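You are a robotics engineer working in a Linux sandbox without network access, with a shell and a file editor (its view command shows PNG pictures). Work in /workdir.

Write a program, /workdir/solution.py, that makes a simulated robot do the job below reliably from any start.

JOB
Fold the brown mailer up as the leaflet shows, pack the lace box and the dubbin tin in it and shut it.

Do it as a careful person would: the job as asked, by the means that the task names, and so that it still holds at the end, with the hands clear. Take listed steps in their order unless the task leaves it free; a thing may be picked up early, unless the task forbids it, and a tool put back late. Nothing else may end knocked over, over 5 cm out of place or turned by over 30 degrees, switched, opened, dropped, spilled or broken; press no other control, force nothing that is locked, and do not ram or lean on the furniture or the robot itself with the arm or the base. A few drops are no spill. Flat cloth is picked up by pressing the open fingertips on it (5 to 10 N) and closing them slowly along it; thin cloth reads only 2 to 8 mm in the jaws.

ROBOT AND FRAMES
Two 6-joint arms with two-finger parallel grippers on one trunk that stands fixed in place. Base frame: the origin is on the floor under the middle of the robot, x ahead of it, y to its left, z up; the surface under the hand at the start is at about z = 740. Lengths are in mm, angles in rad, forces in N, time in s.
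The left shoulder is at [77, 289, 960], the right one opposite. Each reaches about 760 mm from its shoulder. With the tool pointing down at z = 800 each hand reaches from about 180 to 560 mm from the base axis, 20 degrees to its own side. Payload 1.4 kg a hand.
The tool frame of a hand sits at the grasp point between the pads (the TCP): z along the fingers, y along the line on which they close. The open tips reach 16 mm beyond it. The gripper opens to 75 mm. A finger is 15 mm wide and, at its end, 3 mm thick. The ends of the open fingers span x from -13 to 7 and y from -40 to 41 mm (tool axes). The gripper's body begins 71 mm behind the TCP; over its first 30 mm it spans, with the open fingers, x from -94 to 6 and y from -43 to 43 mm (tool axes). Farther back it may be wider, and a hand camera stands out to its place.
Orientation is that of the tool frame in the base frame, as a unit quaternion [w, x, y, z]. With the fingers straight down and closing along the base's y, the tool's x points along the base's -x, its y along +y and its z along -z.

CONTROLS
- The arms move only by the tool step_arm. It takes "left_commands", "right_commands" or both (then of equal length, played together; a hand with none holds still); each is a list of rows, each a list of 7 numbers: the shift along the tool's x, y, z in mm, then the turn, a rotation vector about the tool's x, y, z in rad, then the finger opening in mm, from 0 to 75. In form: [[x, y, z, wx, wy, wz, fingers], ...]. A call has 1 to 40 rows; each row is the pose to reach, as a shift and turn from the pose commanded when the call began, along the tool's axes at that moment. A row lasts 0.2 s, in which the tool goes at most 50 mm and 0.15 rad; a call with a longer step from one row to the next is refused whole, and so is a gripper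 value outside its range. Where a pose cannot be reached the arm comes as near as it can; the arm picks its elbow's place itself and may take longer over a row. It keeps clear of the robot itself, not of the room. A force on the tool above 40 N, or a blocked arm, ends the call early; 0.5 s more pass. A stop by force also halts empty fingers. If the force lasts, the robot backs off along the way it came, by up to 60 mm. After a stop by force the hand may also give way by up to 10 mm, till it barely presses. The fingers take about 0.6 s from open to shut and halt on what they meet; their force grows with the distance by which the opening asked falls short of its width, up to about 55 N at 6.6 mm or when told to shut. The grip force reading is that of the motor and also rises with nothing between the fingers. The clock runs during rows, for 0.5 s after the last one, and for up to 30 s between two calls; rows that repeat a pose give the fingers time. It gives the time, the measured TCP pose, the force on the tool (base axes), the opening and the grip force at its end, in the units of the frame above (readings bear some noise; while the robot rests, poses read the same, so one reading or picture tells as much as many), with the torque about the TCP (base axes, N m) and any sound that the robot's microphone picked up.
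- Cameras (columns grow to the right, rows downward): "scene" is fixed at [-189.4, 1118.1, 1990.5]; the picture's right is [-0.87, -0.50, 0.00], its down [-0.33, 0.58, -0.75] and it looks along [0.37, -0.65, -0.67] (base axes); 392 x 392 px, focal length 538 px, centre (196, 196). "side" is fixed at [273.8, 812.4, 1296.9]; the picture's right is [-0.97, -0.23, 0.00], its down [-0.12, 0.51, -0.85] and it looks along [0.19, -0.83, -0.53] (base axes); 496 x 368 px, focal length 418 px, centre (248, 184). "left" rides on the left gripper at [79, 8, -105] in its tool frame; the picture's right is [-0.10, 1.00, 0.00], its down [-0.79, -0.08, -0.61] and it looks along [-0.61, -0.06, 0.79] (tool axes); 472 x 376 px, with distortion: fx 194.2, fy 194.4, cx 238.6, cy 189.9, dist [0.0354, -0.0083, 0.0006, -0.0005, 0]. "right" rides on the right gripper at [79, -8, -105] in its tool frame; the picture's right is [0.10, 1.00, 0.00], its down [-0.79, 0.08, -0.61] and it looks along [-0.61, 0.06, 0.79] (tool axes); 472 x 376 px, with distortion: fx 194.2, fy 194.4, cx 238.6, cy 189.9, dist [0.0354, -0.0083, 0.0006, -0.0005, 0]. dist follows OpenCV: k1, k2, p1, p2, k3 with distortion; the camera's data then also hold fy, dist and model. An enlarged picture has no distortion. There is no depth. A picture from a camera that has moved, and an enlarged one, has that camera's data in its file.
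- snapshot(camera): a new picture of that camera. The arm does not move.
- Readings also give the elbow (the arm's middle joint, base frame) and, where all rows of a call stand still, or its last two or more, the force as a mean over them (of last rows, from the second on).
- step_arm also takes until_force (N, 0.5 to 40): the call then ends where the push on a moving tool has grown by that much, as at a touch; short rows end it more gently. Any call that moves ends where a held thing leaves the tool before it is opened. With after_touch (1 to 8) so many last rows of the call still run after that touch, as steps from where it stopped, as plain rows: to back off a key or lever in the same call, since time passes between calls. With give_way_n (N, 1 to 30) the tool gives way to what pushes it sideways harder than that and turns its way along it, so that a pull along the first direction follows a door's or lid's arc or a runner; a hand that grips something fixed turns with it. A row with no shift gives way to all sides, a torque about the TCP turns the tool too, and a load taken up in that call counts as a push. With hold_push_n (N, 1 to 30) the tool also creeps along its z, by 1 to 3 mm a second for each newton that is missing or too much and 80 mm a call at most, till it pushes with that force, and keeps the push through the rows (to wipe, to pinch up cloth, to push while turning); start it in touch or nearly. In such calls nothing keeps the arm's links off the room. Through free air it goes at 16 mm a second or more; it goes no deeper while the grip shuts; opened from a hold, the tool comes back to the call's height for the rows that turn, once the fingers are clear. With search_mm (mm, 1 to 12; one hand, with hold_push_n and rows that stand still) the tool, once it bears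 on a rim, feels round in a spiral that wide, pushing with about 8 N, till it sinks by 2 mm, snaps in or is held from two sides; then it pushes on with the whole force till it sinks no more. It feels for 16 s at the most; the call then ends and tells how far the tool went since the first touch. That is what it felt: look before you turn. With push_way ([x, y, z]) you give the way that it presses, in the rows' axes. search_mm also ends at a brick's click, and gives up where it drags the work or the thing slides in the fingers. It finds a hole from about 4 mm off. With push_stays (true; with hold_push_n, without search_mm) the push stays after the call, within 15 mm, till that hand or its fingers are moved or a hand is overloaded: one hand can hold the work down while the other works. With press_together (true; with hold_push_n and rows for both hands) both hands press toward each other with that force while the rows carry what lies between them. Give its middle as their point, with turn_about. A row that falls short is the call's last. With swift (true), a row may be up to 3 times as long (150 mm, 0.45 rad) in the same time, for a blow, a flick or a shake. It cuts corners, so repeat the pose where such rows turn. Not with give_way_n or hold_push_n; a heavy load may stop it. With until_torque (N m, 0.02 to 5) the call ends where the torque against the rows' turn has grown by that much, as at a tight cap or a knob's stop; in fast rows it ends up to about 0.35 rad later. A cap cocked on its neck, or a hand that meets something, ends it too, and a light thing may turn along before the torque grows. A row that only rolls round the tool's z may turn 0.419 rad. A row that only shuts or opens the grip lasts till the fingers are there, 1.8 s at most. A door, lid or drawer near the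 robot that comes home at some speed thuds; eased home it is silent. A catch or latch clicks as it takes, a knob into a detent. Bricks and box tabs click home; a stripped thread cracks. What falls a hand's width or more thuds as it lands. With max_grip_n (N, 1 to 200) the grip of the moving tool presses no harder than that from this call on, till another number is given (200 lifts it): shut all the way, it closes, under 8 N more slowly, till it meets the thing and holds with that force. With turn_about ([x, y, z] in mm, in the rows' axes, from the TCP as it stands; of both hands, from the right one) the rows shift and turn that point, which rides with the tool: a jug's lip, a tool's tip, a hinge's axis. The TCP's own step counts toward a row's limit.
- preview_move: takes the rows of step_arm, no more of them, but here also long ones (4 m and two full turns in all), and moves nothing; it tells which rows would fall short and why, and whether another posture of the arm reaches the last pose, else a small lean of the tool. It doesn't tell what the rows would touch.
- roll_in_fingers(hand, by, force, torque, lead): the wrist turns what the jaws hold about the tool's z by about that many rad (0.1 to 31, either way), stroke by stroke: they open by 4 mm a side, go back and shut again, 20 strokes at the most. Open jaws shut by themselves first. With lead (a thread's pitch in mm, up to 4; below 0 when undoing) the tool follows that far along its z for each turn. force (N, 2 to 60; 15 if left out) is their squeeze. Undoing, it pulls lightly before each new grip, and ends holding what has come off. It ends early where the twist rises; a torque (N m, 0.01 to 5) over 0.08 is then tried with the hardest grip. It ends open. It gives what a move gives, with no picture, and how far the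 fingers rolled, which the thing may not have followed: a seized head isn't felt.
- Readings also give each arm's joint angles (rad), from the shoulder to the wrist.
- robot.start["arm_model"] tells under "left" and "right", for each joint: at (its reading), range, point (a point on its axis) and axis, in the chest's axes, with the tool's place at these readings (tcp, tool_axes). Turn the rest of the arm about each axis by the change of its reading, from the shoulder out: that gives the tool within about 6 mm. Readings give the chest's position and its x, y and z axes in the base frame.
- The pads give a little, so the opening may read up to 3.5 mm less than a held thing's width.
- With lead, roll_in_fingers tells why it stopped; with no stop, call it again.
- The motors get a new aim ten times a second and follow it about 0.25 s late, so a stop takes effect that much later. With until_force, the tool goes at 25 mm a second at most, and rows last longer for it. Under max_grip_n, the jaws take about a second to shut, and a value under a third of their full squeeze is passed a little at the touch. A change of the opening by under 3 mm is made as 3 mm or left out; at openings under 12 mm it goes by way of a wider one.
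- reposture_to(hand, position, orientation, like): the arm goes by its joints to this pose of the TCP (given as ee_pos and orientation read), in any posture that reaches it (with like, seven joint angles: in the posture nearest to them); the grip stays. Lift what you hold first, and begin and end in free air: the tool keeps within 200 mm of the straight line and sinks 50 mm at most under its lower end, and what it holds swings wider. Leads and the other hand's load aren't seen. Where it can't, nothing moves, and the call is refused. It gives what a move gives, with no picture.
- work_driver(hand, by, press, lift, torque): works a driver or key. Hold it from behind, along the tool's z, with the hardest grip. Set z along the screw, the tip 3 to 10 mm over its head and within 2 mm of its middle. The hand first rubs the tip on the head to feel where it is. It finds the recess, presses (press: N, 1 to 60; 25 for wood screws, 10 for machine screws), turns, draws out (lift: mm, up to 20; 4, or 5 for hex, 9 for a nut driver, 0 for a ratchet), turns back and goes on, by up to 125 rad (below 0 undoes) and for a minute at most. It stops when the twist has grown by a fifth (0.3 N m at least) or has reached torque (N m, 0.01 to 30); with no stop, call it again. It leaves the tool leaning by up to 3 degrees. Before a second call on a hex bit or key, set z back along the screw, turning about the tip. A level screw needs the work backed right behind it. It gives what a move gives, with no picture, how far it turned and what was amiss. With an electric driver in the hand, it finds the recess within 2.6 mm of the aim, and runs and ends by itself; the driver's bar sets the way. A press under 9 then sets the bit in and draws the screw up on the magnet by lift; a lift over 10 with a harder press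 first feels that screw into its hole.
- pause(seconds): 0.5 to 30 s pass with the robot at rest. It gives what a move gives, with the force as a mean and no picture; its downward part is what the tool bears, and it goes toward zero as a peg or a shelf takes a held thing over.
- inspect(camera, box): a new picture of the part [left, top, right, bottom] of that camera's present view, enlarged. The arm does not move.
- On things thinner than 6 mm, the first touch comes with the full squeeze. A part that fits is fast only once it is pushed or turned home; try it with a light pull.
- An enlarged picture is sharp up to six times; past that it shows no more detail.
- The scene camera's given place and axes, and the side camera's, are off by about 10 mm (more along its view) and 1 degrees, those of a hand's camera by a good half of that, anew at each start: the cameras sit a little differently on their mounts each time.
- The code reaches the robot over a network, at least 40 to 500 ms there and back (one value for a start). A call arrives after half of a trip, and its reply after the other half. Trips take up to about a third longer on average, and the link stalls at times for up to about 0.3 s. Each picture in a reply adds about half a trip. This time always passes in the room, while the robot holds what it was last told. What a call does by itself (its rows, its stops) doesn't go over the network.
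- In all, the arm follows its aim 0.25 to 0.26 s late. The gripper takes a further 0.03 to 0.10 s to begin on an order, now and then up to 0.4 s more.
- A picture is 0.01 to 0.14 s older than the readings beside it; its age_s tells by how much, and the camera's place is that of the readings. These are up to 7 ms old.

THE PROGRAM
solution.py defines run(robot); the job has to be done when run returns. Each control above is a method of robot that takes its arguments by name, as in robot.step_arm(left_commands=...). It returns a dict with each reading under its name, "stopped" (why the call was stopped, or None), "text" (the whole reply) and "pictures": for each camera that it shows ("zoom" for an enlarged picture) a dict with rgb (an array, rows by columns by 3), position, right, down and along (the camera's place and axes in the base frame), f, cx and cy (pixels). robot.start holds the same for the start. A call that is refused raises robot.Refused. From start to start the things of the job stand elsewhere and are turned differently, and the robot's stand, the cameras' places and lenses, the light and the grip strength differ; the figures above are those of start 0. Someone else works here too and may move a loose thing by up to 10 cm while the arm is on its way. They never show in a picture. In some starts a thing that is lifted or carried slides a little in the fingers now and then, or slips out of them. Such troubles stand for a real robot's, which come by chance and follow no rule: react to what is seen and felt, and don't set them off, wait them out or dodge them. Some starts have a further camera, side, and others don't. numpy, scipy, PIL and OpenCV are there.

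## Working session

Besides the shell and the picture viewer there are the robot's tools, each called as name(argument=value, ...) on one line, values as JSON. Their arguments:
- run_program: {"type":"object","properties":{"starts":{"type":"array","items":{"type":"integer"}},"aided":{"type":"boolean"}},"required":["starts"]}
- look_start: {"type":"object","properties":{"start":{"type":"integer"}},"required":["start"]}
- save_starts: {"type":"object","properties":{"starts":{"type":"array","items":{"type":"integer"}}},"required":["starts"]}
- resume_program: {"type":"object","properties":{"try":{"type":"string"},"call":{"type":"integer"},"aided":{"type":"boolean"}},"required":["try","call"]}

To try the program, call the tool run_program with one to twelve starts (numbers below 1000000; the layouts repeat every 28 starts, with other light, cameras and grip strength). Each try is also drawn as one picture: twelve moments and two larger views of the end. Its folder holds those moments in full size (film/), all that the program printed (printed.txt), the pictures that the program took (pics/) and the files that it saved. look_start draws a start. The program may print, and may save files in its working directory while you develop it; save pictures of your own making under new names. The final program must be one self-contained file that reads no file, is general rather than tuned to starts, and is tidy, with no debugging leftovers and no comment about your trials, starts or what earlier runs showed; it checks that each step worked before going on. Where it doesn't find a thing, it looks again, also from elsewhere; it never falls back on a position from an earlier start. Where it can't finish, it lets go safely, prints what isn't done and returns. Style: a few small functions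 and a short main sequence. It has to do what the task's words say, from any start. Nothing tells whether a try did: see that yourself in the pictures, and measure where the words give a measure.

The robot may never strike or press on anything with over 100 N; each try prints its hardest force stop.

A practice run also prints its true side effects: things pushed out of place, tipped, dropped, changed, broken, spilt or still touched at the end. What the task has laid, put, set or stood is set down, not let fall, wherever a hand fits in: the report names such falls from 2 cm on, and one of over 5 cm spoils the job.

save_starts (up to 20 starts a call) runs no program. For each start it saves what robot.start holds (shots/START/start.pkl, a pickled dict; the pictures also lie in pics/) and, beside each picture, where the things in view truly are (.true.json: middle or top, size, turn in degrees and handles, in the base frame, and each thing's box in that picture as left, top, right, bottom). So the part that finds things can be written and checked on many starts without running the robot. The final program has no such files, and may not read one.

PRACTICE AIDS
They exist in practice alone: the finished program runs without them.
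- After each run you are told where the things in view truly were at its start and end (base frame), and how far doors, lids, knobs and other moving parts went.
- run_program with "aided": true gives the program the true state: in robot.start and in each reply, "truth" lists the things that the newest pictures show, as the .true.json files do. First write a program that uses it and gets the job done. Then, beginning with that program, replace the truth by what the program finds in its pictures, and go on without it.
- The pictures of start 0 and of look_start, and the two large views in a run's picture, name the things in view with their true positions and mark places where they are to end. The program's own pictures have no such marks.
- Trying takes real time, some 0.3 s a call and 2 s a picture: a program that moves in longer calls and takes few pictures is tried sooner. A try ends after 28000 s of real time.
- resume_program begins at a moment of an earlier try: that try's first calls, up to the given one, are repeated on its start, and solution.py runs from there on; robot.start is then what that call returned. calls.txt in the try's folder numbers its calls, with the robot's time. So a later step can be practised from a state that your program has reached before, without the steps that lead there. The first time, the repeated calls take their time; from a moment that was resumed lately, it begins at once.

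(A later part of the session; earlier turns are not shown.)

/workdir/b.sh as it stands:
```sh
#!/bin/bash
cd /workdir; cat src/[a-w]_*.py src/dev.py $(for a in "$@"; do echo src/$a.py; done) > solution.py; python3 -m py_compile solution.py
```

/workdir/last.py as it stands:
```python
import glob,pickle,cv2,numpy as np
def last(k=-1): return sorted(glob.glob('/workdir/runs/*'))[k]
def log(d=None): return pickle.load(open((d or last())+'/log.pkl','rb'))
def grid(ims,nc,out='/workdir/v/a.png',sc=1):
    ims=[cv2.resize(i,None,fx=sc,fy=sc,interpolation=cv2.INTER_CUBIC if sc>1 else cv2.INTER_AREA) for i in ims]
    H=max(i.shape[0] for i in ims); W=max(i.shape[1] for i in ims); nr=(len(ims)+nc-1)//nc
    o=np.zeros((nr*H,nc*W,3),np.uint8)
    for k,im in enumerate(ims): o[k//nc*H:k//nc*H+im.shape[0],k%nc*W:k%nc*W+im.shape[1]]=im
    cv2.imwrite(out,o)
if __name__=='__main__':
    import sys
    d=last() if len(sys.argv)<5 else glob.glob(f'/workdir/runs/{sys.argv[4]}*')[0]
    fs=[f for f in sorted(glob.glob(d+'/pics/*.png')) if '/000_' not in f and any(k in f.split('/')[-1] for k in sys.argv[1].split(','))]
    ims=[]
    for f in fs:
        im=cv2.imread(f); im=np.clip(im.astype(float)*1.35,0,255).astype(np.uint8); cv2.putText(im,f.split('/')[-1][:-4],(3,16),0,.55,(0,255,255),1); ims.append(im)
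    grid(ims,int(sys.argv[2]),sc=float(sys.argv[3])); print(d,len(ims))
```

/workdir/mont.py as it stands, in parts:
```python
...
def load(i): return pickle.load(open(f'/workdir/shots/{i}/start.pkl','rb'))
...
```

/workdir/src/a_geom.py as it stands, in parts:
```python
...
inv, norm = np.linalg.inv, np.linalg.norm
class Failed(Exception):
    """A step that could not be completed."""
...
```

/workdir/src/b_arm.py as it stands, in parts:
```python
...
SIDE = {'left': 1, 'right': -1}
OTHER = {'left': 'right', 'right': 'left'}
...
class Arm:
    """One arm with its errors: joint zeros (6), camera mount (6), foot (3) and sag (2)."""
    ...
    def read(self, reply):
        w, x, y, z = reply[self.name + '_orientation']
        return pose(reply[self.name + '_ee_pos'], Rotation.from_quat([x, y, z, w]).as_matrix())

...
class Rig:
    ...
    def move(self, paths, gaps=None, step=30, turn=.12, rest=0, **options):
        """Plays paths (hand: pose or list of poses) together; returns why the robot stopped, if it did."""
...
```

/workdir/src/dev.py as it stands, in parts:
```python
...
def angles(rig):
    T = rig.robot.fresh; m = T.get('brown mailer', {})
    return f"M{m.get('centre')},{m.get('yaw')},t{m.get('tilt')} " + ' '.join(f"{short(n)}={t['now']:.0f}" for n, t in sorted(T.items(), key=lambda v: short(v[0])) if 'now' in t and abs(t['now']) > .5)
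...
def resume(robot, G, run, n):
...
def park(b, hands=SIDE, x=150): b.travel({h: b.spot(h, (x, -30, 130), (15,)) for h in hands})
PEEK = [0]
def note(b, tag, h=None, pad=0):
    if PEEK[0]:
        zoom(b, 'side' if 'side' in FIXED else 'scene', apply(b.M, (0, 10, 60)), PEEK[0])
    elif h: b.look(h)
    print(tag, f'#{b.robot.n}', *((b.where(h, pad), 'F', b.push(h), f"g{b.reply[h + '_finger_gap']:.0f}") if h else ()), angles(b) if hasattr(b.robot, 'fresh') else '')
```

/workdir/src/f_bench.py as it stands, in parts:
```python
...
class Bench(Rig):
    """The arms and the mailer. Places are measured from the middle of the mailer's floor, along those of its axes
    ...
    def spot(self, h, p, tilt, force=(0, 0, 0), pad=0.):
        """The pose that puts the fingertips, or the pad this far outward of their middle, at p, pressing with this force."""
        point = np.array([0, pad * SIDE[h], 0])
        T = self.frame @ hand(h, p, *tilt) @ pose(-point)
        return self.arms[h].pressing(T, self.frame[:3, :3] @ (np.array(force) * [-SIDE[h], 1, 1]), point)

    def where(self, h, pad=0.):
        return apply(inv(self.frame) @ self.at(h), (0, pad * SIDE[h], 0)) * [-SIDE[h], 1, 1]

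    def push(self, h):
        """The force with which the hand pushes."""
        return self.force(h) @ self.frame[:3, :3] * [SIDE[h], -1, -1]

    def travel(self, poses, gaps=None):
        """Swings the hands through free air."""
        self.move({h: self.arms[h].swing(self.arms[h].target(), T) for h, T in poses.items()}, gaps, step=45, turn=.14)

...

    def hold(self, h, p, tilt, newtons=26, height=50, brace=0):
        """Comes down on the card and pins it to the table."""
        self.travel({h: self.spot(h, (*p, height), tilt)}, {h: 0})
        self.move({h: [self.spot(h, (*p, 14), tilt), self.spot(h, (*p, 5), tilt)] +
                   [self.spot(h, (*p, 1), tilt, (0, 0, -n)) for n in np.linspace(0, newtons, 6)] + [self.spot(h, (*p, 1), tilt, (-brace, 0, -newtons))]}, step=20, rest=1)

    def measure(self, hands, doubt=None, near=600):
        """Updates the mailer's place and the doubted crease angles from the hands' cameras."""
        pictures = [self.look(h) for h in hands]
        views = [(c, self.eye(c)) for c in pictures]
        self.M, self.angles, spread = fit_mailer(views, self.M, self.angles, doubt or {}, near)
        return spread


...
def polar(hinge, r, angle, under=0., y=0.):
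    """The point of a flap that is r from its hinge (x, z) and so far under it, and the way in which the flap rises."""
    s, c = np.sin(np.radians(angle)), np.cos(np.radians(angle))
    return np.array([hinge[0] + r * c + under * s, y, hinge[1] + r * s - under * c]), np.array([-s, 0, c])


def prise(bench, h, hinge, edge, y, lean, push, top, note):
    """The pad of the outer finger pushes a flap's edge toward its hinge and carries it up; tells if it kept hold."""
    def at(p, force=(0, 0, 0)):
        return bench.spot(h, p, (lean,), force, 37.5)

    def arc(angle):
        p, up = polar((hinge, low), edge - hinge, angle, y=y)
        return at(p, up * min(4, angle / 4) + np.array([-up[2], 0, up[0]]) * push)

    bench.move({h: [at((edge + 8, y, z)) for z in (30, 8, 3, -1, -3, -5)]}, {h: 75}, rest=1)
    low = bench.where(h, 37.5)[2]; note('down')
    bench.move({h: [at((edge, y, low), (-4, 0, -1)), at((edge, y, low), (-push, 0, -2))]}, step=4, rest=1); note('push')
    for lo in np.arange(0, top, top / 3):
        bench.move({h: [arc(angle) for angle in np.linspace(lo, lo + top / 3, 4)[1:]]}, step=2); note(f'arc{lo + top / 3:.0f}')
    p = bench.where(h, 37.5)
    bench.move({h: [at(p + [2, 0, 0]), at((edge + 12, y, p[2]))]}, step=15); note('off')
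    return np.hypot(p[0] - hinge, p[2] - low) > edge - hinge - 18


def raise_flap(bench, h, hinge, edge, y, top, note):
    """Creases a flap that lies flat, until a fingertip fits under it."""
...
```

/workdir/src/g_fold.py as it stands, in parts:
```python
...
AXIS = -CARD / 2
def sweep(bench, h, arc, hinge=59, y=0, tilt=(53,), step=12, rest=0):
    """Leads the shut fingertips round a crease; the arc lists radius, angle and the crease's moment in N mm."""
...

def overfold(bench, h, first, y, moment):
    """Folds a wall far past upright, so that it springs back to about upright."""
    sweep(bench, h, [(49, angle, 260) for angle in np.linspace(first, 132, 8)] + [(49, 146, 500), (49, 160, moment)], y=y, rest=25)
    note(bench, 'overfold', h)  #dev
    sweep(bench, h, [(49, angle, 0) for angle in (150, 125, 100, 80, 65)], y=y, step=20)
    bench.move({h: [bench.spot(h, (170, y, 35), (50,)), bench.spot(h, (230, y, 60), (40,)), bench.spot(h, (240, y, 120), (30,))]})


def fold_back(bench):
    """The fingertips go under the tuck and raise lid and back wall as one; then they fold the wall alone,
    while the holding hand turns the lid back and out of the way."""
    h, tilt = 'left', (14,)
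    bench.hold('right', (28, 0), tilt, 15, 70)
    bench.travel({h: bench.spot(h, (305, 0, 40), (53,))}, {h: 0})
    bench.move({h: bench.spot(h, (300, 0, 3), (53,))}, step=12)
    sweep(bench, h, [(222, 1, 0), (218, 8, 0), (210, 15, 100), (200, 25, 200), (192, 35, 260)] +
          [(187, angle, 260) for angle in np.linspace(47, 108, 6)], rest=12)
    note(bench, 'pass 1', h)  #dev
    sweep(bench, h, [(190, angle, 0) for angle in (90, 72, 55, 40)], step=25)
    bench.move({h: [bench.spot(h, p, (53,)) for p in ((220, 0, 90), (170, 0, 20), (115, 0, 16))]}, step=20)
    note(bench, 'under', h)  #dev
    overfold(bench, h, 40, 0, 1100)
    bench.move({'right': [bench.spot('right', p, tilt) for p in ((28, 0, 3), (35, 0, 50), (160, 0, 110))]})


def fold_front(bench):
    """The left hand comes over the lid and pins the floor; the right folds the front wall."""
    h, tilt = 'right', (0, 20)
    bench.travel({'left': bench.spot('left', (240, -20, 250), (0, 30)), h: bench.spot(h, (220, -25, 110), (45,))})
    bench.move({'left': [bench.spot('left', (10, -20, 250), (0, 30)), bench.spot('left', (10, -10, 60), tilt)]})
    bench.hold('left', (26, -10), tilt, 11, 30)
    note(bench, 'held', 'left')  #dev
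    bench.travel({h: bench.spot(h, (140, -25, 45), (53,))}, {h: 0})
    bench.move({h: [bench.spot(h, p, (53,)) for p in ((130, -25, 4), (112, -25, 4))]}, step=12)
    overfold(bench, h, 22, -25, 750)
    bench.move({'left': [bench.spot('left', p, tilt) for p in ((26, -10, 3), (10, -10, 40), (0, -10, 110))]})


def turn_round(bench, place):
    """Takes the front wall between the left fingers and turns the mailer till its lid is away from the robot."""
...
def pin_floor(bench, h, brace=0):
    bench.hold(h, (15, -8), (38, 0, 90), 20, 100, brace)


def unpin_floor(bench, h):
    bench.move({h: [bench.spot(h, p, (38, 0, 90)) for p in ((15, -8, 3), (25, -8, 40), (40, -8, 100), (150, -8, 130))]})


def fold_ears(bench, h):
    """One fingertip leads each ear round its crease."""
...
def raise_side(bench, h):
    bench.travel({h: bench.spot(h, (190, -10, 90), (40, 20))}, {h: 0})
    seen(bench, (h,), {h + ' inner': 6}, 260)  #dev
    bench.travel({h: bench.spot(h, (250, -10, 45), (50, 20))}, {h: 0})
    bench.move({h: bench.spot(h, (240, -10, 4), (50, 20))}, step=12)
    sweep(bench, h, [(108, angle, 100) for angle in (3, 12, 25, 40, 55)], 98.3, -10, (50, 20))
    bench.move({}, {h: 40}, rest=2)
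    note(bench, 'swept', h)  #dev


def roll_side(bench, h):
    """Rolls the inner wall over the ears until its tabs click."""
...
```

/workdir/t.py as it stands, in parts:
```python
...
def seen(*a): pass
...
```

```bash
cd /workdir; python3 - <<'E'
s=open('src/f_bench.py').read()
a=s.index('    def hold('); b=s.index('    def measure(')
s=s[:a]+'''    def hold(self, h, p, tilt, newtons, height=50, brace=0):
        """Comes down on the card and pins it to the table."""
        self.travel({h: self.spot(h, (*p, height), tilt)}, {h: 0})
        self.move({h: self.spot(h, (*p, 12), tilt)}, step=20)
        for n in np.arange(0, newtons + 10, 3.):
            self.move({h: self.spot(h, (*p, 3), tilt, (-brace * n / newtons, 0, -n))}, step=4)
            print('   hold', n, self.where(h), self.push(h))  #dev
            if -self.push(h)[2] > newtons - 2:
                break

'''+s[b:]
open('src/f_bench.py','w').write(s)
s=open('src/g_fold.py').read()
a=s.index('def overfold'); b=s.index("    note(bench, 'overfold'")
s=s[:a]+'''def overfold(bench, h, first, y):
    """Folds a wall far past upright, so that it springs back to about upright."""
    sweep(bench, h, [(49, angle, 260) for angle in np.linspace(first, 130, 8)], y=y)
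    for k in range(12):
        sweep(bench, h, [(49, min(136 + 4.5 * k, 160), 300 + 85 * k)], y=y, step=3)
        x, _, z = bench.where(h)
        if np.degrees(np.arctan2(z - AXIS, x - 59)) > 152 or norm(bench.push(h)) > 26:
            break
    bench.robot.pause(seconds=8)
'''+s[b:]
s=s.replace("overfold(bench, h, 40, 0, 1100)","overfold(bench, h, 40, 0)").replace("overfold(bench, h, 22, -25, 750)","overfold(bench, h, 22, -25)")
s=s.replace("bench.hold('right', (28, 0), tilt, 15, 70)","bench.hold('right', (28, 0), tilt, 20, 70)").replace("bench.hold('left', (26, -10), tilt, 11, 30)","bench.hold('left', (26, -10), tilt, 20, 30)")
s=s.replace("bench.hold(h, (15, -8), (38, 0, 90), 20, 100, brace)","bench.hold(h, (15, -8), (38, 0, 90), 23, 100, brace)")
open('src/g_fold.py','w').write(s)
E
cat > src/x12.py <<'E'
def main(robot, G):
    b, M = resume(robot, G, '044', 110); h = R; tilt = (0, 20)
    overfold(b, R, 22, -25)
    b.move({'left': [b.spot('left', p, tilt) for p in ((26, -10, 3), (10, -10, 40), (0, -10, 110))]})
    note(b, 'front done', R)
    b.angles.update(front=88, back=84, lid=-30); seen(b, (L, R), {'back': 6, 'lid': 10, 'front': 6})
    turn_round(b, (385, 0))
    park(b, x=200); seen(b, (L, R), {'back': 6, 'lid': 6, 'front': 6})
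    pin_floor(b, L); note(b, 'pinned', L)
    fold_ears(b, R); unpin_floor(b, L)
    pin_floor(b, R); note(b, 'pinned', R)
    fold_ears(b, L)
    raise_flap(b, L, 165, 229, -16, 55, lambda t: 0)
    note(b, 'raised', L)
    raise_side(b, L); PEEK[0] = 130
    roll_side(b, L); note(b, 'done', L)
E
./b.sh x12
```

```text
(no output)
```

resume_program(try="044_start0", call=110, aided=true)

```text
start 0: the program ran to its end; ended at 386 s after 130 calls; force stops 0; side effects: mailer is still touched; picture: runs/045_start0/film.png
truly, at the start (base frame, mm): brown mailer middle [411.0, -49.0, 741.0], turned -98.0 degrees; lace box middle [647.0, -268.0, 748.0], turned -96.0 degrees; brown mailer inside top [415.0, -50.0, 743.0], turned -98.0 degrees; dubbin tin middle [428.0, 370.0, 749.0], turned 167.0 degrees; brown mailer left front ear middle [340.0, 84.0, 741.0], turned to -0.0 degrees (shut 90.0, open 0.0); brown mailer left wall top middle [435.0, 114.0, 741.0], turned to 0.0 degrees (shut 90.0, open 0.0); brown mailer left outer wall middle [430.0, 80.0, 741.0], turned to -0.0 degrees (shut 90.0, open 0.0); brown mailer left inner wall middle [440.0, 148.0, 741.0], turned to 0.0 degrees (shut 90.0, open 0.0); brown mailer front wall middle [322.0, -36.0, 741.0], turned to 0.0 degrees (shut 90.0, open 0.0); brown mailer left back ear middle [517.0, 58.0, 741.0], turned to 0.0 degrees (shut 90.0, open 0.0); brown mailer back wall middle [501.0, -62.0, 741.0], turned to -0.0 degrees (shut 90.0, open 0.0); brown mailer right front ear middle [305.0, -156.0, 741.0], turned to -0.0 degrees (shut 90.0, open 0.0); brown mailer right inner wall middle [382.0, -246.0, 741.0], turned to 0.0 degrees (shut 90.0, open 0.0); brown mailer left lid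 wing middle [605.0, 34.0, 741.0], turned to 0.0 degrees (shut 90.0, open 0.0); brown mailer right outer wall middle [392.0, -178.0, 741.0], turned to -0.0 degrees (shut 90.0, open 0.0); brown mailer right wall top middle [387.0, -212.0, 741.0], turned to 0.0 degrees (shut 90.0, open 0.0)
truly, at the end (base frame, mm): brown mailer middle [385.0, -15.0, 741.0], turned -90.0 degrees; lace box middle [647.0, -268.0, 748.0], turned -96.0 degrees; brown mailer inside top [389.0, -15.0, 743.0], turned -90.0 degrees; dubbin tin middle [428.0, 370.0, 749.0], turned 167.0 degrees; brown mailer front wall middle [324.0, -14.0, 773.0], turned to 86.5 degrees (shut 90.0, open 0.0); brown mailer back wall middle [452.0, -15.0, 772.0], turned to 74.6 degrees (shut 90.0, open 0.0); brown mailer right front ear middle [347.0, -121.0, 773.0], turned to 62.4 degrees (shut 90.0, open 0.0); brown mailer left front ear middle [346.0, 96.0, 773.0], turned to 55.2 degrees (shut 90.0, open 0.0); brown mailer right back ear middle [427.0, -118.0, 777.0], turned to 71.4 degrees (shut 90.0, open 0.0); brown mailer left back ear middle [428.0, 89.0, 777.0], turned to 69.7 degrees (shut 90.0, open 0.0); brown mailer right outer wall middle [384.0, -145.0, 741.0], turned to 0.0 degrees (shut 90.0, open 0.0); brown mailer left outer wall middle [385.0, 115.0, 741.0], turned to -0.0 degrees (shut 90.0, open 0.0); brown mailer left wall top middle [386.0, 150.0, 742.0], turned to 0.4 degrees (shut 90.0, open 0.0); brown mailer left lid wing middle [504.0, 95.0, 841.0], turned to 0.1 degrees (shut 90.0, open 0.0); brown mailer right wall top middle [384.0, -179.0, 742.0], turned to 0.0 degrees (shut 90.0, open 0.0); brown mailer lid middle [503.0, -15.0, 840.0], turned to -33.1 degrees (shut 90.0,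 open 0.0)
truly, parts that move: brown mailer left front ear turns from 90 (shut) to 0 (open) degrees: -0 at the start, -71.7 to 131.7 on the way, 55.2 at the end; brown mailer left wall top turns from 90 (shut) to 0 (open) degrees: 0 at the start, -0.1 to 12.3 on the way, 0.4 at the end; brown mailer left outer wall turns from 90 (shut) to 0 (open) degrees: -0 at the start, -0 to 3.8 on the way, -0 at the end; brown mailer left inner wall turns from 90 (shut) to 0 (open) degrees: 0 at the start, -0.2 to 14.5 on the way, 1 at the end; brown mailer front wall turns from 90 (shut) to 0 (open) degrees: 0 at the start, 0 to 159 on the way, 86.5 at the end; brown mailer left back ear turns from 90 (shut) to 0 (open) degrees: 0 at the start, -33.5 to 127.9 on the way, 69.7 at the end; brown mailer back wall turns from 90 (shut) to 0 (open) degrees: -0 at the start, -0 to 84.8 on the way, 74.6 at the end; brown mailer right front ear turns from 90 (shut) to 0 (open) degrees: -0 at the start, -71.7 to 134.2 on the way, 62.4 at the end
=-33 lbe=70 lfe=62 liw=1 rbe=71 rfe=62
  seen #196 [380.   -5.1] -89.9 s=1.5 {'f': 100, 't': 25, 'b': 80, 'l': -36, 'li': -2} 0.2s | true M[385.0, -15.0, 741.0],-90.0,t0 bw=75 fw=84 l=-33 lbe=70 lfe=62 liw=1 rbe=71 rfe=62
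swept #201 [163.1  -9.8  85.9] F [-0.3  0.7 -0.6] g40 M[385.0, -15.0, 741.0],-90.0,t0 bw=75 fw=84 lbe=70 lfe=62 liw=1 rbe=71 rfe=62
jaw 122 88 42 40 lag[0. 0. 0.] #203 [122.7 -10.8  88. ] F [-1.9 -0.4 -0.3] g40 M[385.0, -15.0, 741.0],-90.0,t0 bw=75 fw=84 lbe=70 lfe=62 liw=1 rbe=71 rfe=62
jaw 100 85 40 40 lag[0. 0. 0.] #205 [101.2 -10.6  85. ] F [-0.5  1.2 -0.2] g40 M[385.0, -15.0, 741.0],-90.0,t0 bw=75 fw=84 lbe=70 lfe=62 liw=1 rbe=71 rfe=62
jaw 88 82 40 40 lag[0. 0. 0.] #207 [ 88.5 -12.4  82. ] F [ 0.4  0.5 -1. ] g40 M[385.0, -15.0, 741.0],-90.0,t0 bw=75 fw=84 lbe=70 lfe=62 liw=1 rbe=71 rfe=62
jaw 80 75 40 40 lag[0. 0. 0.] #209 [ 81.  -10.2  75.9] F [ 0.1 -0.1 -0.7] g40 M[385.0, -15.0, 741.0],-90.0,t0 bw=75 fw=86 lbe=70 lfe=62 liw=1 rbe=71 rfe=62
jaw 76 66 40 40 lag[  1.5 -10.   -7.6] #213 [75.7 -3.4 68.6] F [-1.3 -3.7 -2.3] g40 M[385.0, -15.0, 741.0],-90.0,t0 bw=75 fw=92 lbe=70 lfe=64 liw=1 rbe=71 rfe=62
jaw 73 58 40 40 lag[  3.3 -10.  -10. ] #216 [70.7  0.8 65.5] F [ -3.8  -1.5 -11.7] g40 M[385.0, -15.0, 741.0],-90.0,t0 bw=75 fw=93 lbe=70 lfe=64 liw=1 rbe=71 rfe=62
jaw 71 51 37 37 lag[  8. -10. -10.] #220 [69.4  2.9 59.7] F [-1.3 -1.9 -7.3] g36 M[385.0, -15.0, 741.0],-90.0,t0 bw=75 fw=92 lbe=70 lfe=64 liw=1 rbe=71 rfe=62
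jaw 71 43 28 34 lag[ 10. -10. -10.] #224 [69.   3.7 50.5] F [ 0.1 -1.3 -9.4] g33 M[385.0, -15.0, 741.0],-90.0,t0 bw=75 fw=92 lbe=70 lfe=64 liw=1 rbe=71 rfe=62
jaw 75 34 15 27 lag[ 10. -10. -10.] #228 [73.5  4.1 38.9] F [-0.5 -1.9 -9.1] g27 M[385.0, -15.0, 741.0],-90.0,t0 bw=75 fw=92 lbe=70 lfe=64 liw=1 rbe=71 rfe=62
jaw 80 26 4 21 lag[-0.6 -0.6 -1.6] #232 [ 80.3 -11.4  25.2] F [-1.   1.  -0.9] g21 M[385.0, -15.0, 741.0],-90.0,t0 bw=75 fw=86 lbe=70 lfe=53 liw=1 rbe=71 rfe=62
jaw 86 22 0 15 lag[-0.6 -0.6 -1.6] #234 [ 86.1 -10.9  21.6] F [-0.7  0.7  0.1] g15 M[385.0, -15.0, 741.0],-90.0,t0 bw=75 fw=86 lbe=70 lfe=55 liw=1 rbe=71 rfe=62
pinched #236 [ 93.5 -11.2  21.3] F [0.7 0.1 0.6] g0 M[385.0, -15.0, 741.0],-90.0,t0 bw=75 fw=86 lbe=70 lfe=55 liw=1 rbe=71 rfe=62
opened #238 [ 93.3 -10.9  21.8] F [ 0.6  0.2 -0.5] g30 M[385.0, -15.0, 741.0],-90.0,t0 bw=75 fw=86 lbe=70 lfe=46 liw=1 rbe=71 rfe=62
done #240 [ 95.1  -9.9 100.3] F [ 0.  -1.1  1.1] g30 M[385.0, -15.0, 741.0],-90.0,t0 bw=75 fw=86 l=-33 lbe=70 lfe=55 rbe=71 rfe=62
```

```bash
cd /workdir; head -36 runs/045_start0/printed.txt | cut -c1-170; cat > lg.py <<'E'
"""python3 lg.py run n0 n1 hand pad : fingertip place/force per call"""
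exec(open('/workdir/kit.py').read())
import sys
d = pickle.load(open(glob.glob(f'/workdir/runs/{sys.argv[1]}*')[0] + '/log.pkl', 'rb'))
b = Bench.__new__(Bench); b.arms = {}
for h in SIDE: a = b.arms[h] = Arm.__new__(Arm); vars(a).update(d['arms'][h])
h = {'l': 'left', 'r': 'right'}[sys.argv[4]]; pad = float(sys.argv[5])
for e in d['log']:
    if int(sys.argv[2]) <= e['n'] <= int(sys.argv[3]) and 'cmd' in e:
        b.reply, b.M = e['r'], e['M']; print(e['n'], b.where(h, pad), b.push(h), e['gap'][h], '| other', b.where(OTHER[h]), b.push(OTHER[h]))
E
python3 lg.py 045 180 194 l 37.5
```

```text
overfold #118 [ 17.1 -22.8  19.3] F [-7.4 -1.5 -9.8] g0 M[372.0, -41.0, 741.0],-1.0,t0 bw=85 fw=159 l=-33 lbe=-34 lfe=-72 rbe=-34 rfe=-72
front done #122 [240.  -24.2 117.7] F [ 0.2 -0.4  0.7] g0 M[372.0, -41.0, 741.0],-1.0,t0 bw=85 fw=95 l=-33 lbe=-34 lfe=-40 rbe=-34 rfe=-40 tf=19
  seen #124 [365.8 -35.2] 0.5 s=2.2 {'f': 95, 't': 25, 'b': 88, 'l': -39} 0.4s | true M[372.0, -41.0, 741.0],-1.0,t0 bw=85 fw=95 l=-33 lbe=-34 lfe=-40 rbe=-34 rfe=-40 tf=
pinched #128 [-60.1 -34.9  38.3] F [ 0.5  0.  -0.7] g2 M[371.0, -42.0, 742.0],0.0,t0 bw=84 fw=90 l=-33 lbe=-33 lfe=-40 rbe=-34 rfe=-40
  seen #134 [382.1  -5.9] -89.1 s=0.9 {'f': 100, 't': 25, 'b': 80, 'l': -36} 0.6s | true M[384.0, -14.0, 742.0],-90.0,t0 lbe=-33 lfe=-40 rbe=-33 rfe=-40
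   hold 0.0 [15.7 -8.2  4.7] [-2.4  1.1 -3.6]
   hold 3.0 [14.9 -8.3  5. ] [-3.1  1.5 -9.1]
   hold 6.0 [14.5 -6.9  5.6] [ -2.6   0.1 -12.7]
   hold 9.0 [15.2 -8.1  4.4] [ -4.6   1.3 -14.8]
   hold 12.0 [14.2 -7.3  5.5] [ -4.2   1.1 -19.5]
   hold 15.0 [14.1 -7.5  5.1] [ -3.6   1.  -20.5]
   hold 18.0 [14.9 -9.   4.4] [ -5.9   2.1 -27.2]
pinned #144 [14.9 -9.   4.4] F [ -5.9   2.1 -27.2] g0 M[384.0, -14.0, 741.0],-90.0,t0 bw=80 fw=89 l=-33 lbe=-33 lfe=-40 rfe=-40
front ear #148 [ 74.5 -31.8  22.2] F [-1.  -0.7  0.4] g0 M[385.0, -15.0, 741.0],-90.0,t0 bw=80 fw=85 l=-33 lbe=-33 lfe=-40 rbe=-33 rfe=134
front ear off #150 [189.7  -0.2 108.2] F [ 0.3  1.5 -0.5] g0 M[385.0, -15.0, 741.0],-90.0,t0 bw=80 fw=85 l=-33 lbe=-33 lfe=-40 rfe=74
back ear #154 [73.7 31.  21.7] F [-0.6  0.3  0.5] g0 M[385.0, -15.0, 741.0],-90.0,t0 bw=80 fw=85 lbe=-33 lfe=-40 rbe=131 rfe=74
back ear off #156 [190.2   1.6 107.4] F [-0.1  0.4  0.2] g0 M[385.0, -15.0, 741.0],-90.0,t0 bw=80 fw=85 lbe=-33 lfe=-40 rbe=72 rfe=62
   hold 0.0 [14.2 -7.1  5.8] [-1.2 -0.2 -4.9]
   hold 3.0 [12.9 -9.6  5.4] [-1.5  2.7 -7. ]
   hold 6.0 [12.4 -8.6  5.7] [ -2.6   1.  -10.9]
   hold 9.0 [12.5 -8.1  5.5] [ -3.3   0.7 -14. ]
   hold 12.0 [13.1 -8.4  5.4] [ -4.1   0.8 -16.8]
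   hold 15.0 [12.7 -8.7  5.4] [ -3.7   1.2 -20.9]
   hold 18.0 [11.8 -8.3  6.1] [ -3.9   0.9 -26. ]
pinned #167 [11.8 -8.3  6.1] F [ -3.9   0.9 -26. ] g0 M[385.0, -15.0, 741.0],-90.0,t0 bw=80 fw=85 l=-33 lfe=-40 rbe=72 rfe=62
front ear #171 [ 74.9 -31.   23.9] F [-0.5 -2.3 -0. ] g0 M[385.0, -15.0, 741.0],-90.0,t0 bw=80 fw=84 l=-33 lbe=-33 lfe=132 rbe=72 rfe=62
front ear off #173 [191.7  -0.7 110.1] F [ 0.1  1.6 -0. ] g0 M[385.0, -15.0, 741.0],-90.0,t0 bw=80 fw=84 l=-33 lfe=72 rbe=72 rfe=62
back ear #177 [73.9 32.8 23.4] F [-0.   0.7 -0.4] g0 M[385.0, -15.0, 741.0],-90.0,t0 bw=75 fw=84 lbe=128 lfe=72 rbe=72 rfe=62
back ear off #179 [191.    1.4 110.2] F [ 0.  -1.4  0.6] g0 M[385.0, -15.0, 741.0],-90.0,t0 bw=75 fw=84 l=-33 lbe=70 lfe=62 rbe=72 rfe=62
raised #194 [215.2 -15.2 101.4] F [-1.  -1.   0.8] g75 M[385.0, -15.0, 741.0],-90.0,t0 bw=75 fw=84 l=-33 lbe=70 lfe=62 liw=1 rbe=71 rfe=62
  seen #196 [380.   -5.1] -89.9 s=1.5 {'f': 100, 't': 25, 'b': 80, 'l': -36, 'li': -2} 0.2s | true M[385.0, -15.0, 741.0],-90.0,t0 bw=75 fw=84 l=-33 lbe=70 lfe=62 liw=1 r
swept #201 [163.1  -9.8  85.9] F [-0.3  0.7 -0.6] g40 M[385.0, -15.0, 741.0],-90.0,t0 bw=75 fw=84 lbe=70 lfe=62 liw=1 rbe=71 rfe=62
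jaw 122 88 42 40 lag[0. 0. 0.] #203 [122.7 -10.8  88. ] F [-1.9 -0.4 -0.3] g40 M[385.0, -15.0, 741.0],-90.0,t0 bw=75 fw=84 lbe=70 lfe=62 liw=1 rbe=71 rfe=62
jaw 100 85 40 40 lag[0. 0. 0.] #205 [101.2 -10.6  85. ] F [-0.5  1.2 -0.2] g40 M[385.0, -15.0, 741.0],-90.0,t0 bw=75 fw=84 lbe=70 lfe=62 liw=1 rbe=71 rfe=62
jaw 88 82 40 40 lag[0. 0. 0.] #207 [ 88.5 -12.4  82. ] F [ 0.4  0.5 -1. ] g40 M[385.0, -15.0, 741.0],-90.0,t0 bw=75 fw=84 lbe=70 lfe=62 liw=1 rbe=71 rfe=62
jaw 80 75 40 40 lag[0. 0. 0.] #209 [ 81.  -10.2  75.9] F [ 0.1 -0.1 -0.7] g40 M[385.0, -15.0, 741.0],-90.0,t0 bw=75 fw=86 lbe=70 lfe=62 liw=1 rbe=71 rfe=62
180 [238.5 -16.7  50.4] [-1.2  1.6 -0.9] 75 | other [12.2 -8.6  5.9] [ -4.7   1.8 -24.7]
181 [236.3 -16.3  -4.2] [ 1.2  0.5 -3.7] 75 | other [12.2 -9.   5.7] [ -7.    1.7 -26.1]
182 [230.6 -17.6  -3.4] [-16.4   1.6  -0.6] 75 | other [12.4 -7.7  6. ] [ -6.7   0.6 -25.8]
183 [230.4 -16.    6.1] [-16.8  -0.3  -0. ] 75 | other [11.9 -7.1  6.5] [ -5.9  -0.4 -26.8]
184 [226.8 -15.8  17.2] [-15.4  -0.4  -2.6] 75 | other [12.3 -7.6  6.1] [ -6.6   0.3 -26.4]
185 [222.8 -16.8  26.8] [-15.8   0.5  -5.4] 75 | other [12.1 -7.7  6.4] [ -6.3   0.8 -27.4]
186 [241.9 -17.4  24.5] [ 0.6 -0.7  1.2] 75 | other [12.4 -8.1  6. ] [ -6.7   1.1 -26.3]
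187 [237.9 -16.2  -3.4] [ 0.9  0.4 -2.3] 75 | other [12.2 -8.   6.1] [ -5.8   1.  -25.9]
188 [230.1 -17.6  -3.6] [-6.9  1.  -0.3] 75 | other [12.1 -7.7  6.2] [ -5.    1.1 -26.3]
189 [207.9 -15.2  21.2] [-0.6 -0.9  1.3] 75 | other [12.2 -7.8  6.1] [ -5.6   1.3 -26.8]
190 [199.4 -14.3  37.4] [-0.7 -0.7  0.4] 75 | other [12.5 -8.1  5.8] [ -5.9   1.6 -26.1]
191 [187.5 -14.3  49. ] [ 0.3 -0.7 -0.1] 75 | other [12.7 -8.   5.7] [ -6.2   1.1 -25.5]
192 [243.2 -16.6  47.4] [-0.2  0.5  0.2] 75 | other [12.6 -7.7  6. ] [ -6.5   0.8 -26.5]
193 [250.4 -15.2  88.4] [-1.  -1.   0.8] 75 | other [12.1 -8.1  6.2] [ -5.3   1.9 -27.4]
```

```bash
cd /workdir; python3 - <<'E'
s=open('src/f_bench.py').read()
a=s.index('def prise(')
s=s[:a]+'''def prise(bench, h, hinge, edge, y, lean, push):
    """The pad of the outer finger pushes a flap's edge toward its hinge and carries it up, till it slips off."""
    def at(p, force=(0, 0, 0)):
        return bench.spot(h, p, (lean,), force, 37.5)

    def arc(angle):
        p, up = polar((hinge, low), edge - hinge, angle, y=y)
        return at(p, up * min(4, angle / 4) + np.array([-up[2], 0, up[0]]) * push * (1 - angle / 150))

    bench.travel({h: at((edge + 9, y, 45))}, {h: 75})
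    bench.move({h: [at((edge + 9, y, z)) for z in (20, 8, 3, -1, -3, -5, -6)]}, rest=1)
    low = bench.where(h, 37.5)[2]
    bench.move({h: [at((edge, y, low), (-4, 0, -1)), at((edge, y, low), (-push, 0, -2))]}, step=5)
    for first in (0, 18, 36):
        bench.move({h: [arc(first + angle) for angle in (6, 12, 18)]}, step=3.5)
        p = bench.where(h, 37.5)
        print('   arc', first + 18, p, bench.push(h))  #dev
        if np.hypot(p[0] - hinge, p[2] - low) < edge - hinge - 12:
            break
    bench.move({h: [at(p + [2, 0, 0]), at((edge + 12, y, p[2] + 5)), at((edge + 20, y, 70))]}, step=15)


def raise_flap(bench, h, name, hinge, edge, y):
    """Creases a flap that lies flat, until the fingertips fit under it."""
    for lean, push in [(8, 24), (30, 14)] * 3:
        prise(bench, h, hinge, edge, y, lean, push)
        bench.travel({h: bench.spot(h, (edge - 25, -10, 85), (40, 20))}, {h: 0})
        bench.angles[name] = 8
        seen(bench, (h,), {name: 11}, 260)  #dev
        if bench.angles[name] > 8:
            return
    raise Failed(f'the {name} flap would not come off the table')
'''
open('src/f_bench.py','w').write(s)
s=open('src/g_fold.py').read()
s=s.replace("""    bench.travel({h: bench.spot(h, (190, -10, 90), (40, 20))}, {h: 0})
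    seen(bench, (h,), {h + ' inner': 6}, 260)  #dev
""","")
open('src/g_fold.py','w').write(s)
E
cat > src/x12.py <<'E'
def main(robot, G):
    b, M = resume(robot, G, '045', 179); b.angles.update({f'{h} {e} ear': 68 for h in SIDE for e in ('front', 'back')}, front=84, back=78)
    raise_flap(b, L, 'left inner', 165, 229, -16)
    raise_side(b, L); PEEK[0] = 130
    roll_side(b, L); note(b, 'done', L)
E
./b.sh x12
```

```text
(no output)
```

resume_program(try="045_start0", call=179, aided=true)

```text
start 0: the program ran to its end; ended at 361 s after 43 calls; force stops 0; side effects: mailer is still touched; mailer left roll is still touched; mailer left inner is still touched; picture: runs/046_start0/film.png
truly, at the start (base frame, mm): brown mailer middle [411.0, -49.0, 741.0], turned -98.0 degrees; lace box middle [647.0, -268.0, 748.0], turned -96.0 degrees; brown mailer inside top [415.0, -50.0, 743.0], turned -98.0 degrees; dubbin tin middle [428.0, 370.0, 749.0], turned 167.0 degrees; brown mailer left front ear middle [340.0, 84.0, 741.0], turned to -0.0 degrees (shut 90.0, open 0.0); brown mailer left wall top middle [435.0, 114.0, 741.0], turned to 0.0 degrees (shut 90.0, open 0.0); brown mailer left outer wall middle [430.0, 80.0, 741.0], turned to -0.0 degrees (shut 90.0, open 0.0); brown mailer left inner wall middle [440.0, 148.0, 741.0], turned to 0.0 degrees (shut 90.0, open 0.0); brown mailer front wall middle [322.0, -36.0, 741.0], turned to 0.0 degrees (shut 90.0, open 0.0); brown mailer left back ear middle [517.0, 58.0, 741.0], turned to 0.0 degrees (shut 90.0, open 0.0); brown mailer back wall middle [501.0, -62.0, 741.0], turned to -0.0 degrees (shut 90.0, open 0.0); brown mailer right front ear middle [305.0, -156.0, 741.0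], turned to -0.0 degrees (shut 90.0, open 0.0); brown mailer right inner wall middle [382.0, -246.0, 741.0], turned to 0.0 degrees (shut 90.0, open 0.0); brown mailer left lid wing middle [605.0, 34.0, 741.0], turned to 0.0 degrees (shut 90.0, open 0.0); brown mailer right outer wall middle [392.0, -178.0, 741.0], turned to -0.0 degrees (shut 90.0, open 0.0); brown mailer right wall top middle [387.0, -212.0, 741.0], turned to 0.0 degrees (shut 90.0, open 0.0)
truly, at the end (base frame, mm): brown mailer middle [385.0, -15.0, 741.0], turned -90.0 degrees; lace box middle [647.0, -268.0, 748.0], turned -96.0 degrees; brown mailer inside top [389.0, -15.0, 743.0], turned -90.0 degrees; dubbin tin middle [428.0, 370.0, 749.0], turned 167.0 degrees; brown mailer left wall top middle [385.0, 89.0, 807.0], turned to 30.6 degrees (shut 90.0, open 0.0); brown mailer left inner wall middle [385.0, 59.0, 823.0], turned to 41.0 degrees (shut 90.0, open 0.0); brown mailer left front ear middle [345.0, 81.0, 777.0], turned to 87.6 degrees (shut 90.0, open 0.0); brown mailer front wall middle [319.0, -15.0, 772.0], turned to 76.6 degrees (shut 90.0, open 0.0); brown mailer left outer wall middle [385.0, 87.0, 773.0], turned to 83.4 degrees (shut 90.0, open 0.0); brown mailer left back ear middle [428.0, 81.0, 778.0], turned to 87.2 degrees (shut 90.0, open 0.0); brown mailer back wall middle [453.0, -16.0, 772.0], turned to 73.1 degrees (shut 90.0, open 0.0); brown mailer right front ear middle [341.0, -122.0, 776.0], turned to 62.4 degrees (shut 90.0, open 0.0); brown mailer right back ear middle [428.0, -119.0, 778.0], turned to 71.4 degrees (shut 90.0, open 0.0); brown mailer right outer wall middle [384.0, -145.0, 742.0], turned to 0.0 degrees (shut 90.0, open 0.0); brown mailer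 left lid wing middle [507.0, 94.0, 839.0], turned to 0.1 degrees (shut 90.0, open 0.0); brown mailer right wall top middle [384.0, -180.0, 742.0], turned to 0.0 degrees (shut 90.0, open 0.0)
truly, parts that move: brown mailer left front ear turns from 90 (shut) to 0 (open) degrees: -0 at the start, -71.7 to 131.7 on the way, 87.6 at the end; brown mailer left wall top turns from 90 (shut) to 0 (open) degrees: 0 at the start, -0.8 to 55.5 on the way, 30.6 at the end; brown mailer left outer wall turns from 90 (shut) to 0 (open) degrees: -0 at the start, -0 to 94.7 on the way, 83.4 at the end; brown mailer left inner wall turns from 90 (shut) to 0 (open) degrees: 0 at the start, -0.5 to 75.6 on the way, 41 at the end; brown mailer front wall turns from 90 (shut) to 0 (open) degrees: 0 at the start, 0 to 159 on the way, 76.6 at the end; brown mailer left back ear turns from 90 (shut) to 0 (open) degrees: 0 at the start, -33.5 to 127.9 on the way, 87.2 at the end; brown mailer back wall turns from 90 (shut) to 0 (open) degrees: -0 at the start, -0 to 84.8 on the way, 73.1 at the end; brown mailer right front ear turns from 90 (shut) to 0 (open) degrees: -0 at the start, -71.7 to 134.2 on the way, 62.4 at the end
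   arc 18 [228.1 -15.4  13.7] [-13.6  -0.   -1.9]
   arc 36 [221.5 -15.3  30.6] [-11.7  -0.8  -5.1]
   arc 54 [209.3 -16.6  45. ] [-8.6  2.  -6.5]
  seen #188 [381.  -5.] -89.7 s=2.1 {'f': 84, 't': 25, 'b': 78, 'l': -36, 'lfe': 68, 'lbe': 68, 'rfe': 68, 'rbe': 68, 'li': 10} 0.2s | true M[385.0, -15.0, 741.0],-90.0,t0 bw=75 fw=84 l=-33 lbe=70 lfe=62 liw=13 lwt=-1 rbe=72 rfe=62
swept #193 [165.3  -9.3  82.8] F [-1.5 -1.   1.8] g40 M[385.0, -15.0, 741.0],-90.0,t0 bw=73 fw=76 lbe=72 lfe=75 liw=25 low=49 lwt=8 rbe=71 rfe=62
jaw 122 88 42 40 lag[-2.3  0.3  2. ] #196 [121.6  -9.7  87.8] F [-1.4  0.1  0.4] g40 M[385.0, -15.0, 741.0],-90.0,t0 bw=72 fw=76 lbe=81 lfe=83 liw=22 low=69 lwt=7 rbe=71 rfe=62
jaw 100 85 40 40 lag[-2.3  0.3  2. ] #198 [ 99.5 -10.1  85.4] F [-1.6  0.7 -0.3] g40 M[385.0, -15.0, 741.0],-90.0,t0 bw=72 fw=76 lbe=87 lfe=88 liw=21 low=84 lwt=6 rbe=71 rfe=62
jaw 88 82 40 40 lag[-0.1  0.7 -0.4] #202 [ 87.1 -10.2  83. ] F [-0.7  1.4 -2.5] g40 M[385.0, -15.0, 741.0],-90.0,t0 bw=72 fw=76 lbe=92 lfe=93 liw=25 low=91 lwt=9 rbe=71 rfe=62
jaw 80 75 40 40 lag[ 5.1 -3.4 -8.7] #206 [77.4 -7.2 77.3] F [-1.2  0.5 -6.1] g40 M[385.0, -15.0, 741.0],-90.0,t0 bw=72 fw=77 lbe=103 lfe=107 liw=32 low=94 lwt=21 rbe=71 rfe=62
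jaw 76 66 40 40 lag[  8.1  -9.2 -10. ] #210 [76.3 -7.  69. ] F [ 0.1 -1.9 -4.5] g40 M[385.0, -15.0, 741.0],-90.0,t0 bw=72 fw=77 lbe=98 lfe=96 liw=34 low=91 lwt=49 rbe=71 rfe=62
jaw 73 58 40 40 lag[ 10. -10. -10.] #214 [72.6 -8.6 64.2] F [-1.2 -0.7 -6.8] g40 M[385.0, -15.0, 741.0],-90.0,t0 bw=73 fw=77 lbe=103 lfe=100 liw=38 low=92 lwt=56 rbe=71 rfe=62
jaw 71 51 37 37 lag[ 10. -10. -10.] #218 [68.7 -8.6 60.6] F [-1.6  0.5 -7.8] g38 M[385.0, -15.0, 741.0],-90.0,t0 bw=74 fw=77 lbe=106 lfe=112 liw=52 low=95 lwt=50 rbe=71 rfe=62
jaw 71 43 28 34 lag[ 10. -10. -10.] #220 [66.3 -7.4 55.9] F [ -9.6   3.7 -20.2] g35 M[385.0, -15.0, 741.0],-90.0,t0 bw=73 fw=77 lbe=103 lfe=107 liw=76 low=94 lwt=39 rbe=71 rfe=62
STOP 221 stopped in row 4 (left hand): the held thing left the tool; the commanded pose is now the measured one
done #222 [ 89.8 -13.6  73.3] F [-0.3 -0.3 -0. ] g34 M[385.0, -15.0, 741.0],-90.0,t0 bw=73 fw=77 lbe=87 lfe=88 liw=41 low=83 lwt=31 rbe=71 rfe=62
```

```bash
cd /workdir; python3 last.py zoom 3 1.0; ls runs | tail -3
```

```text
/workdir/runs/046_start0 9
044_start0
045_start0
046_start0
```

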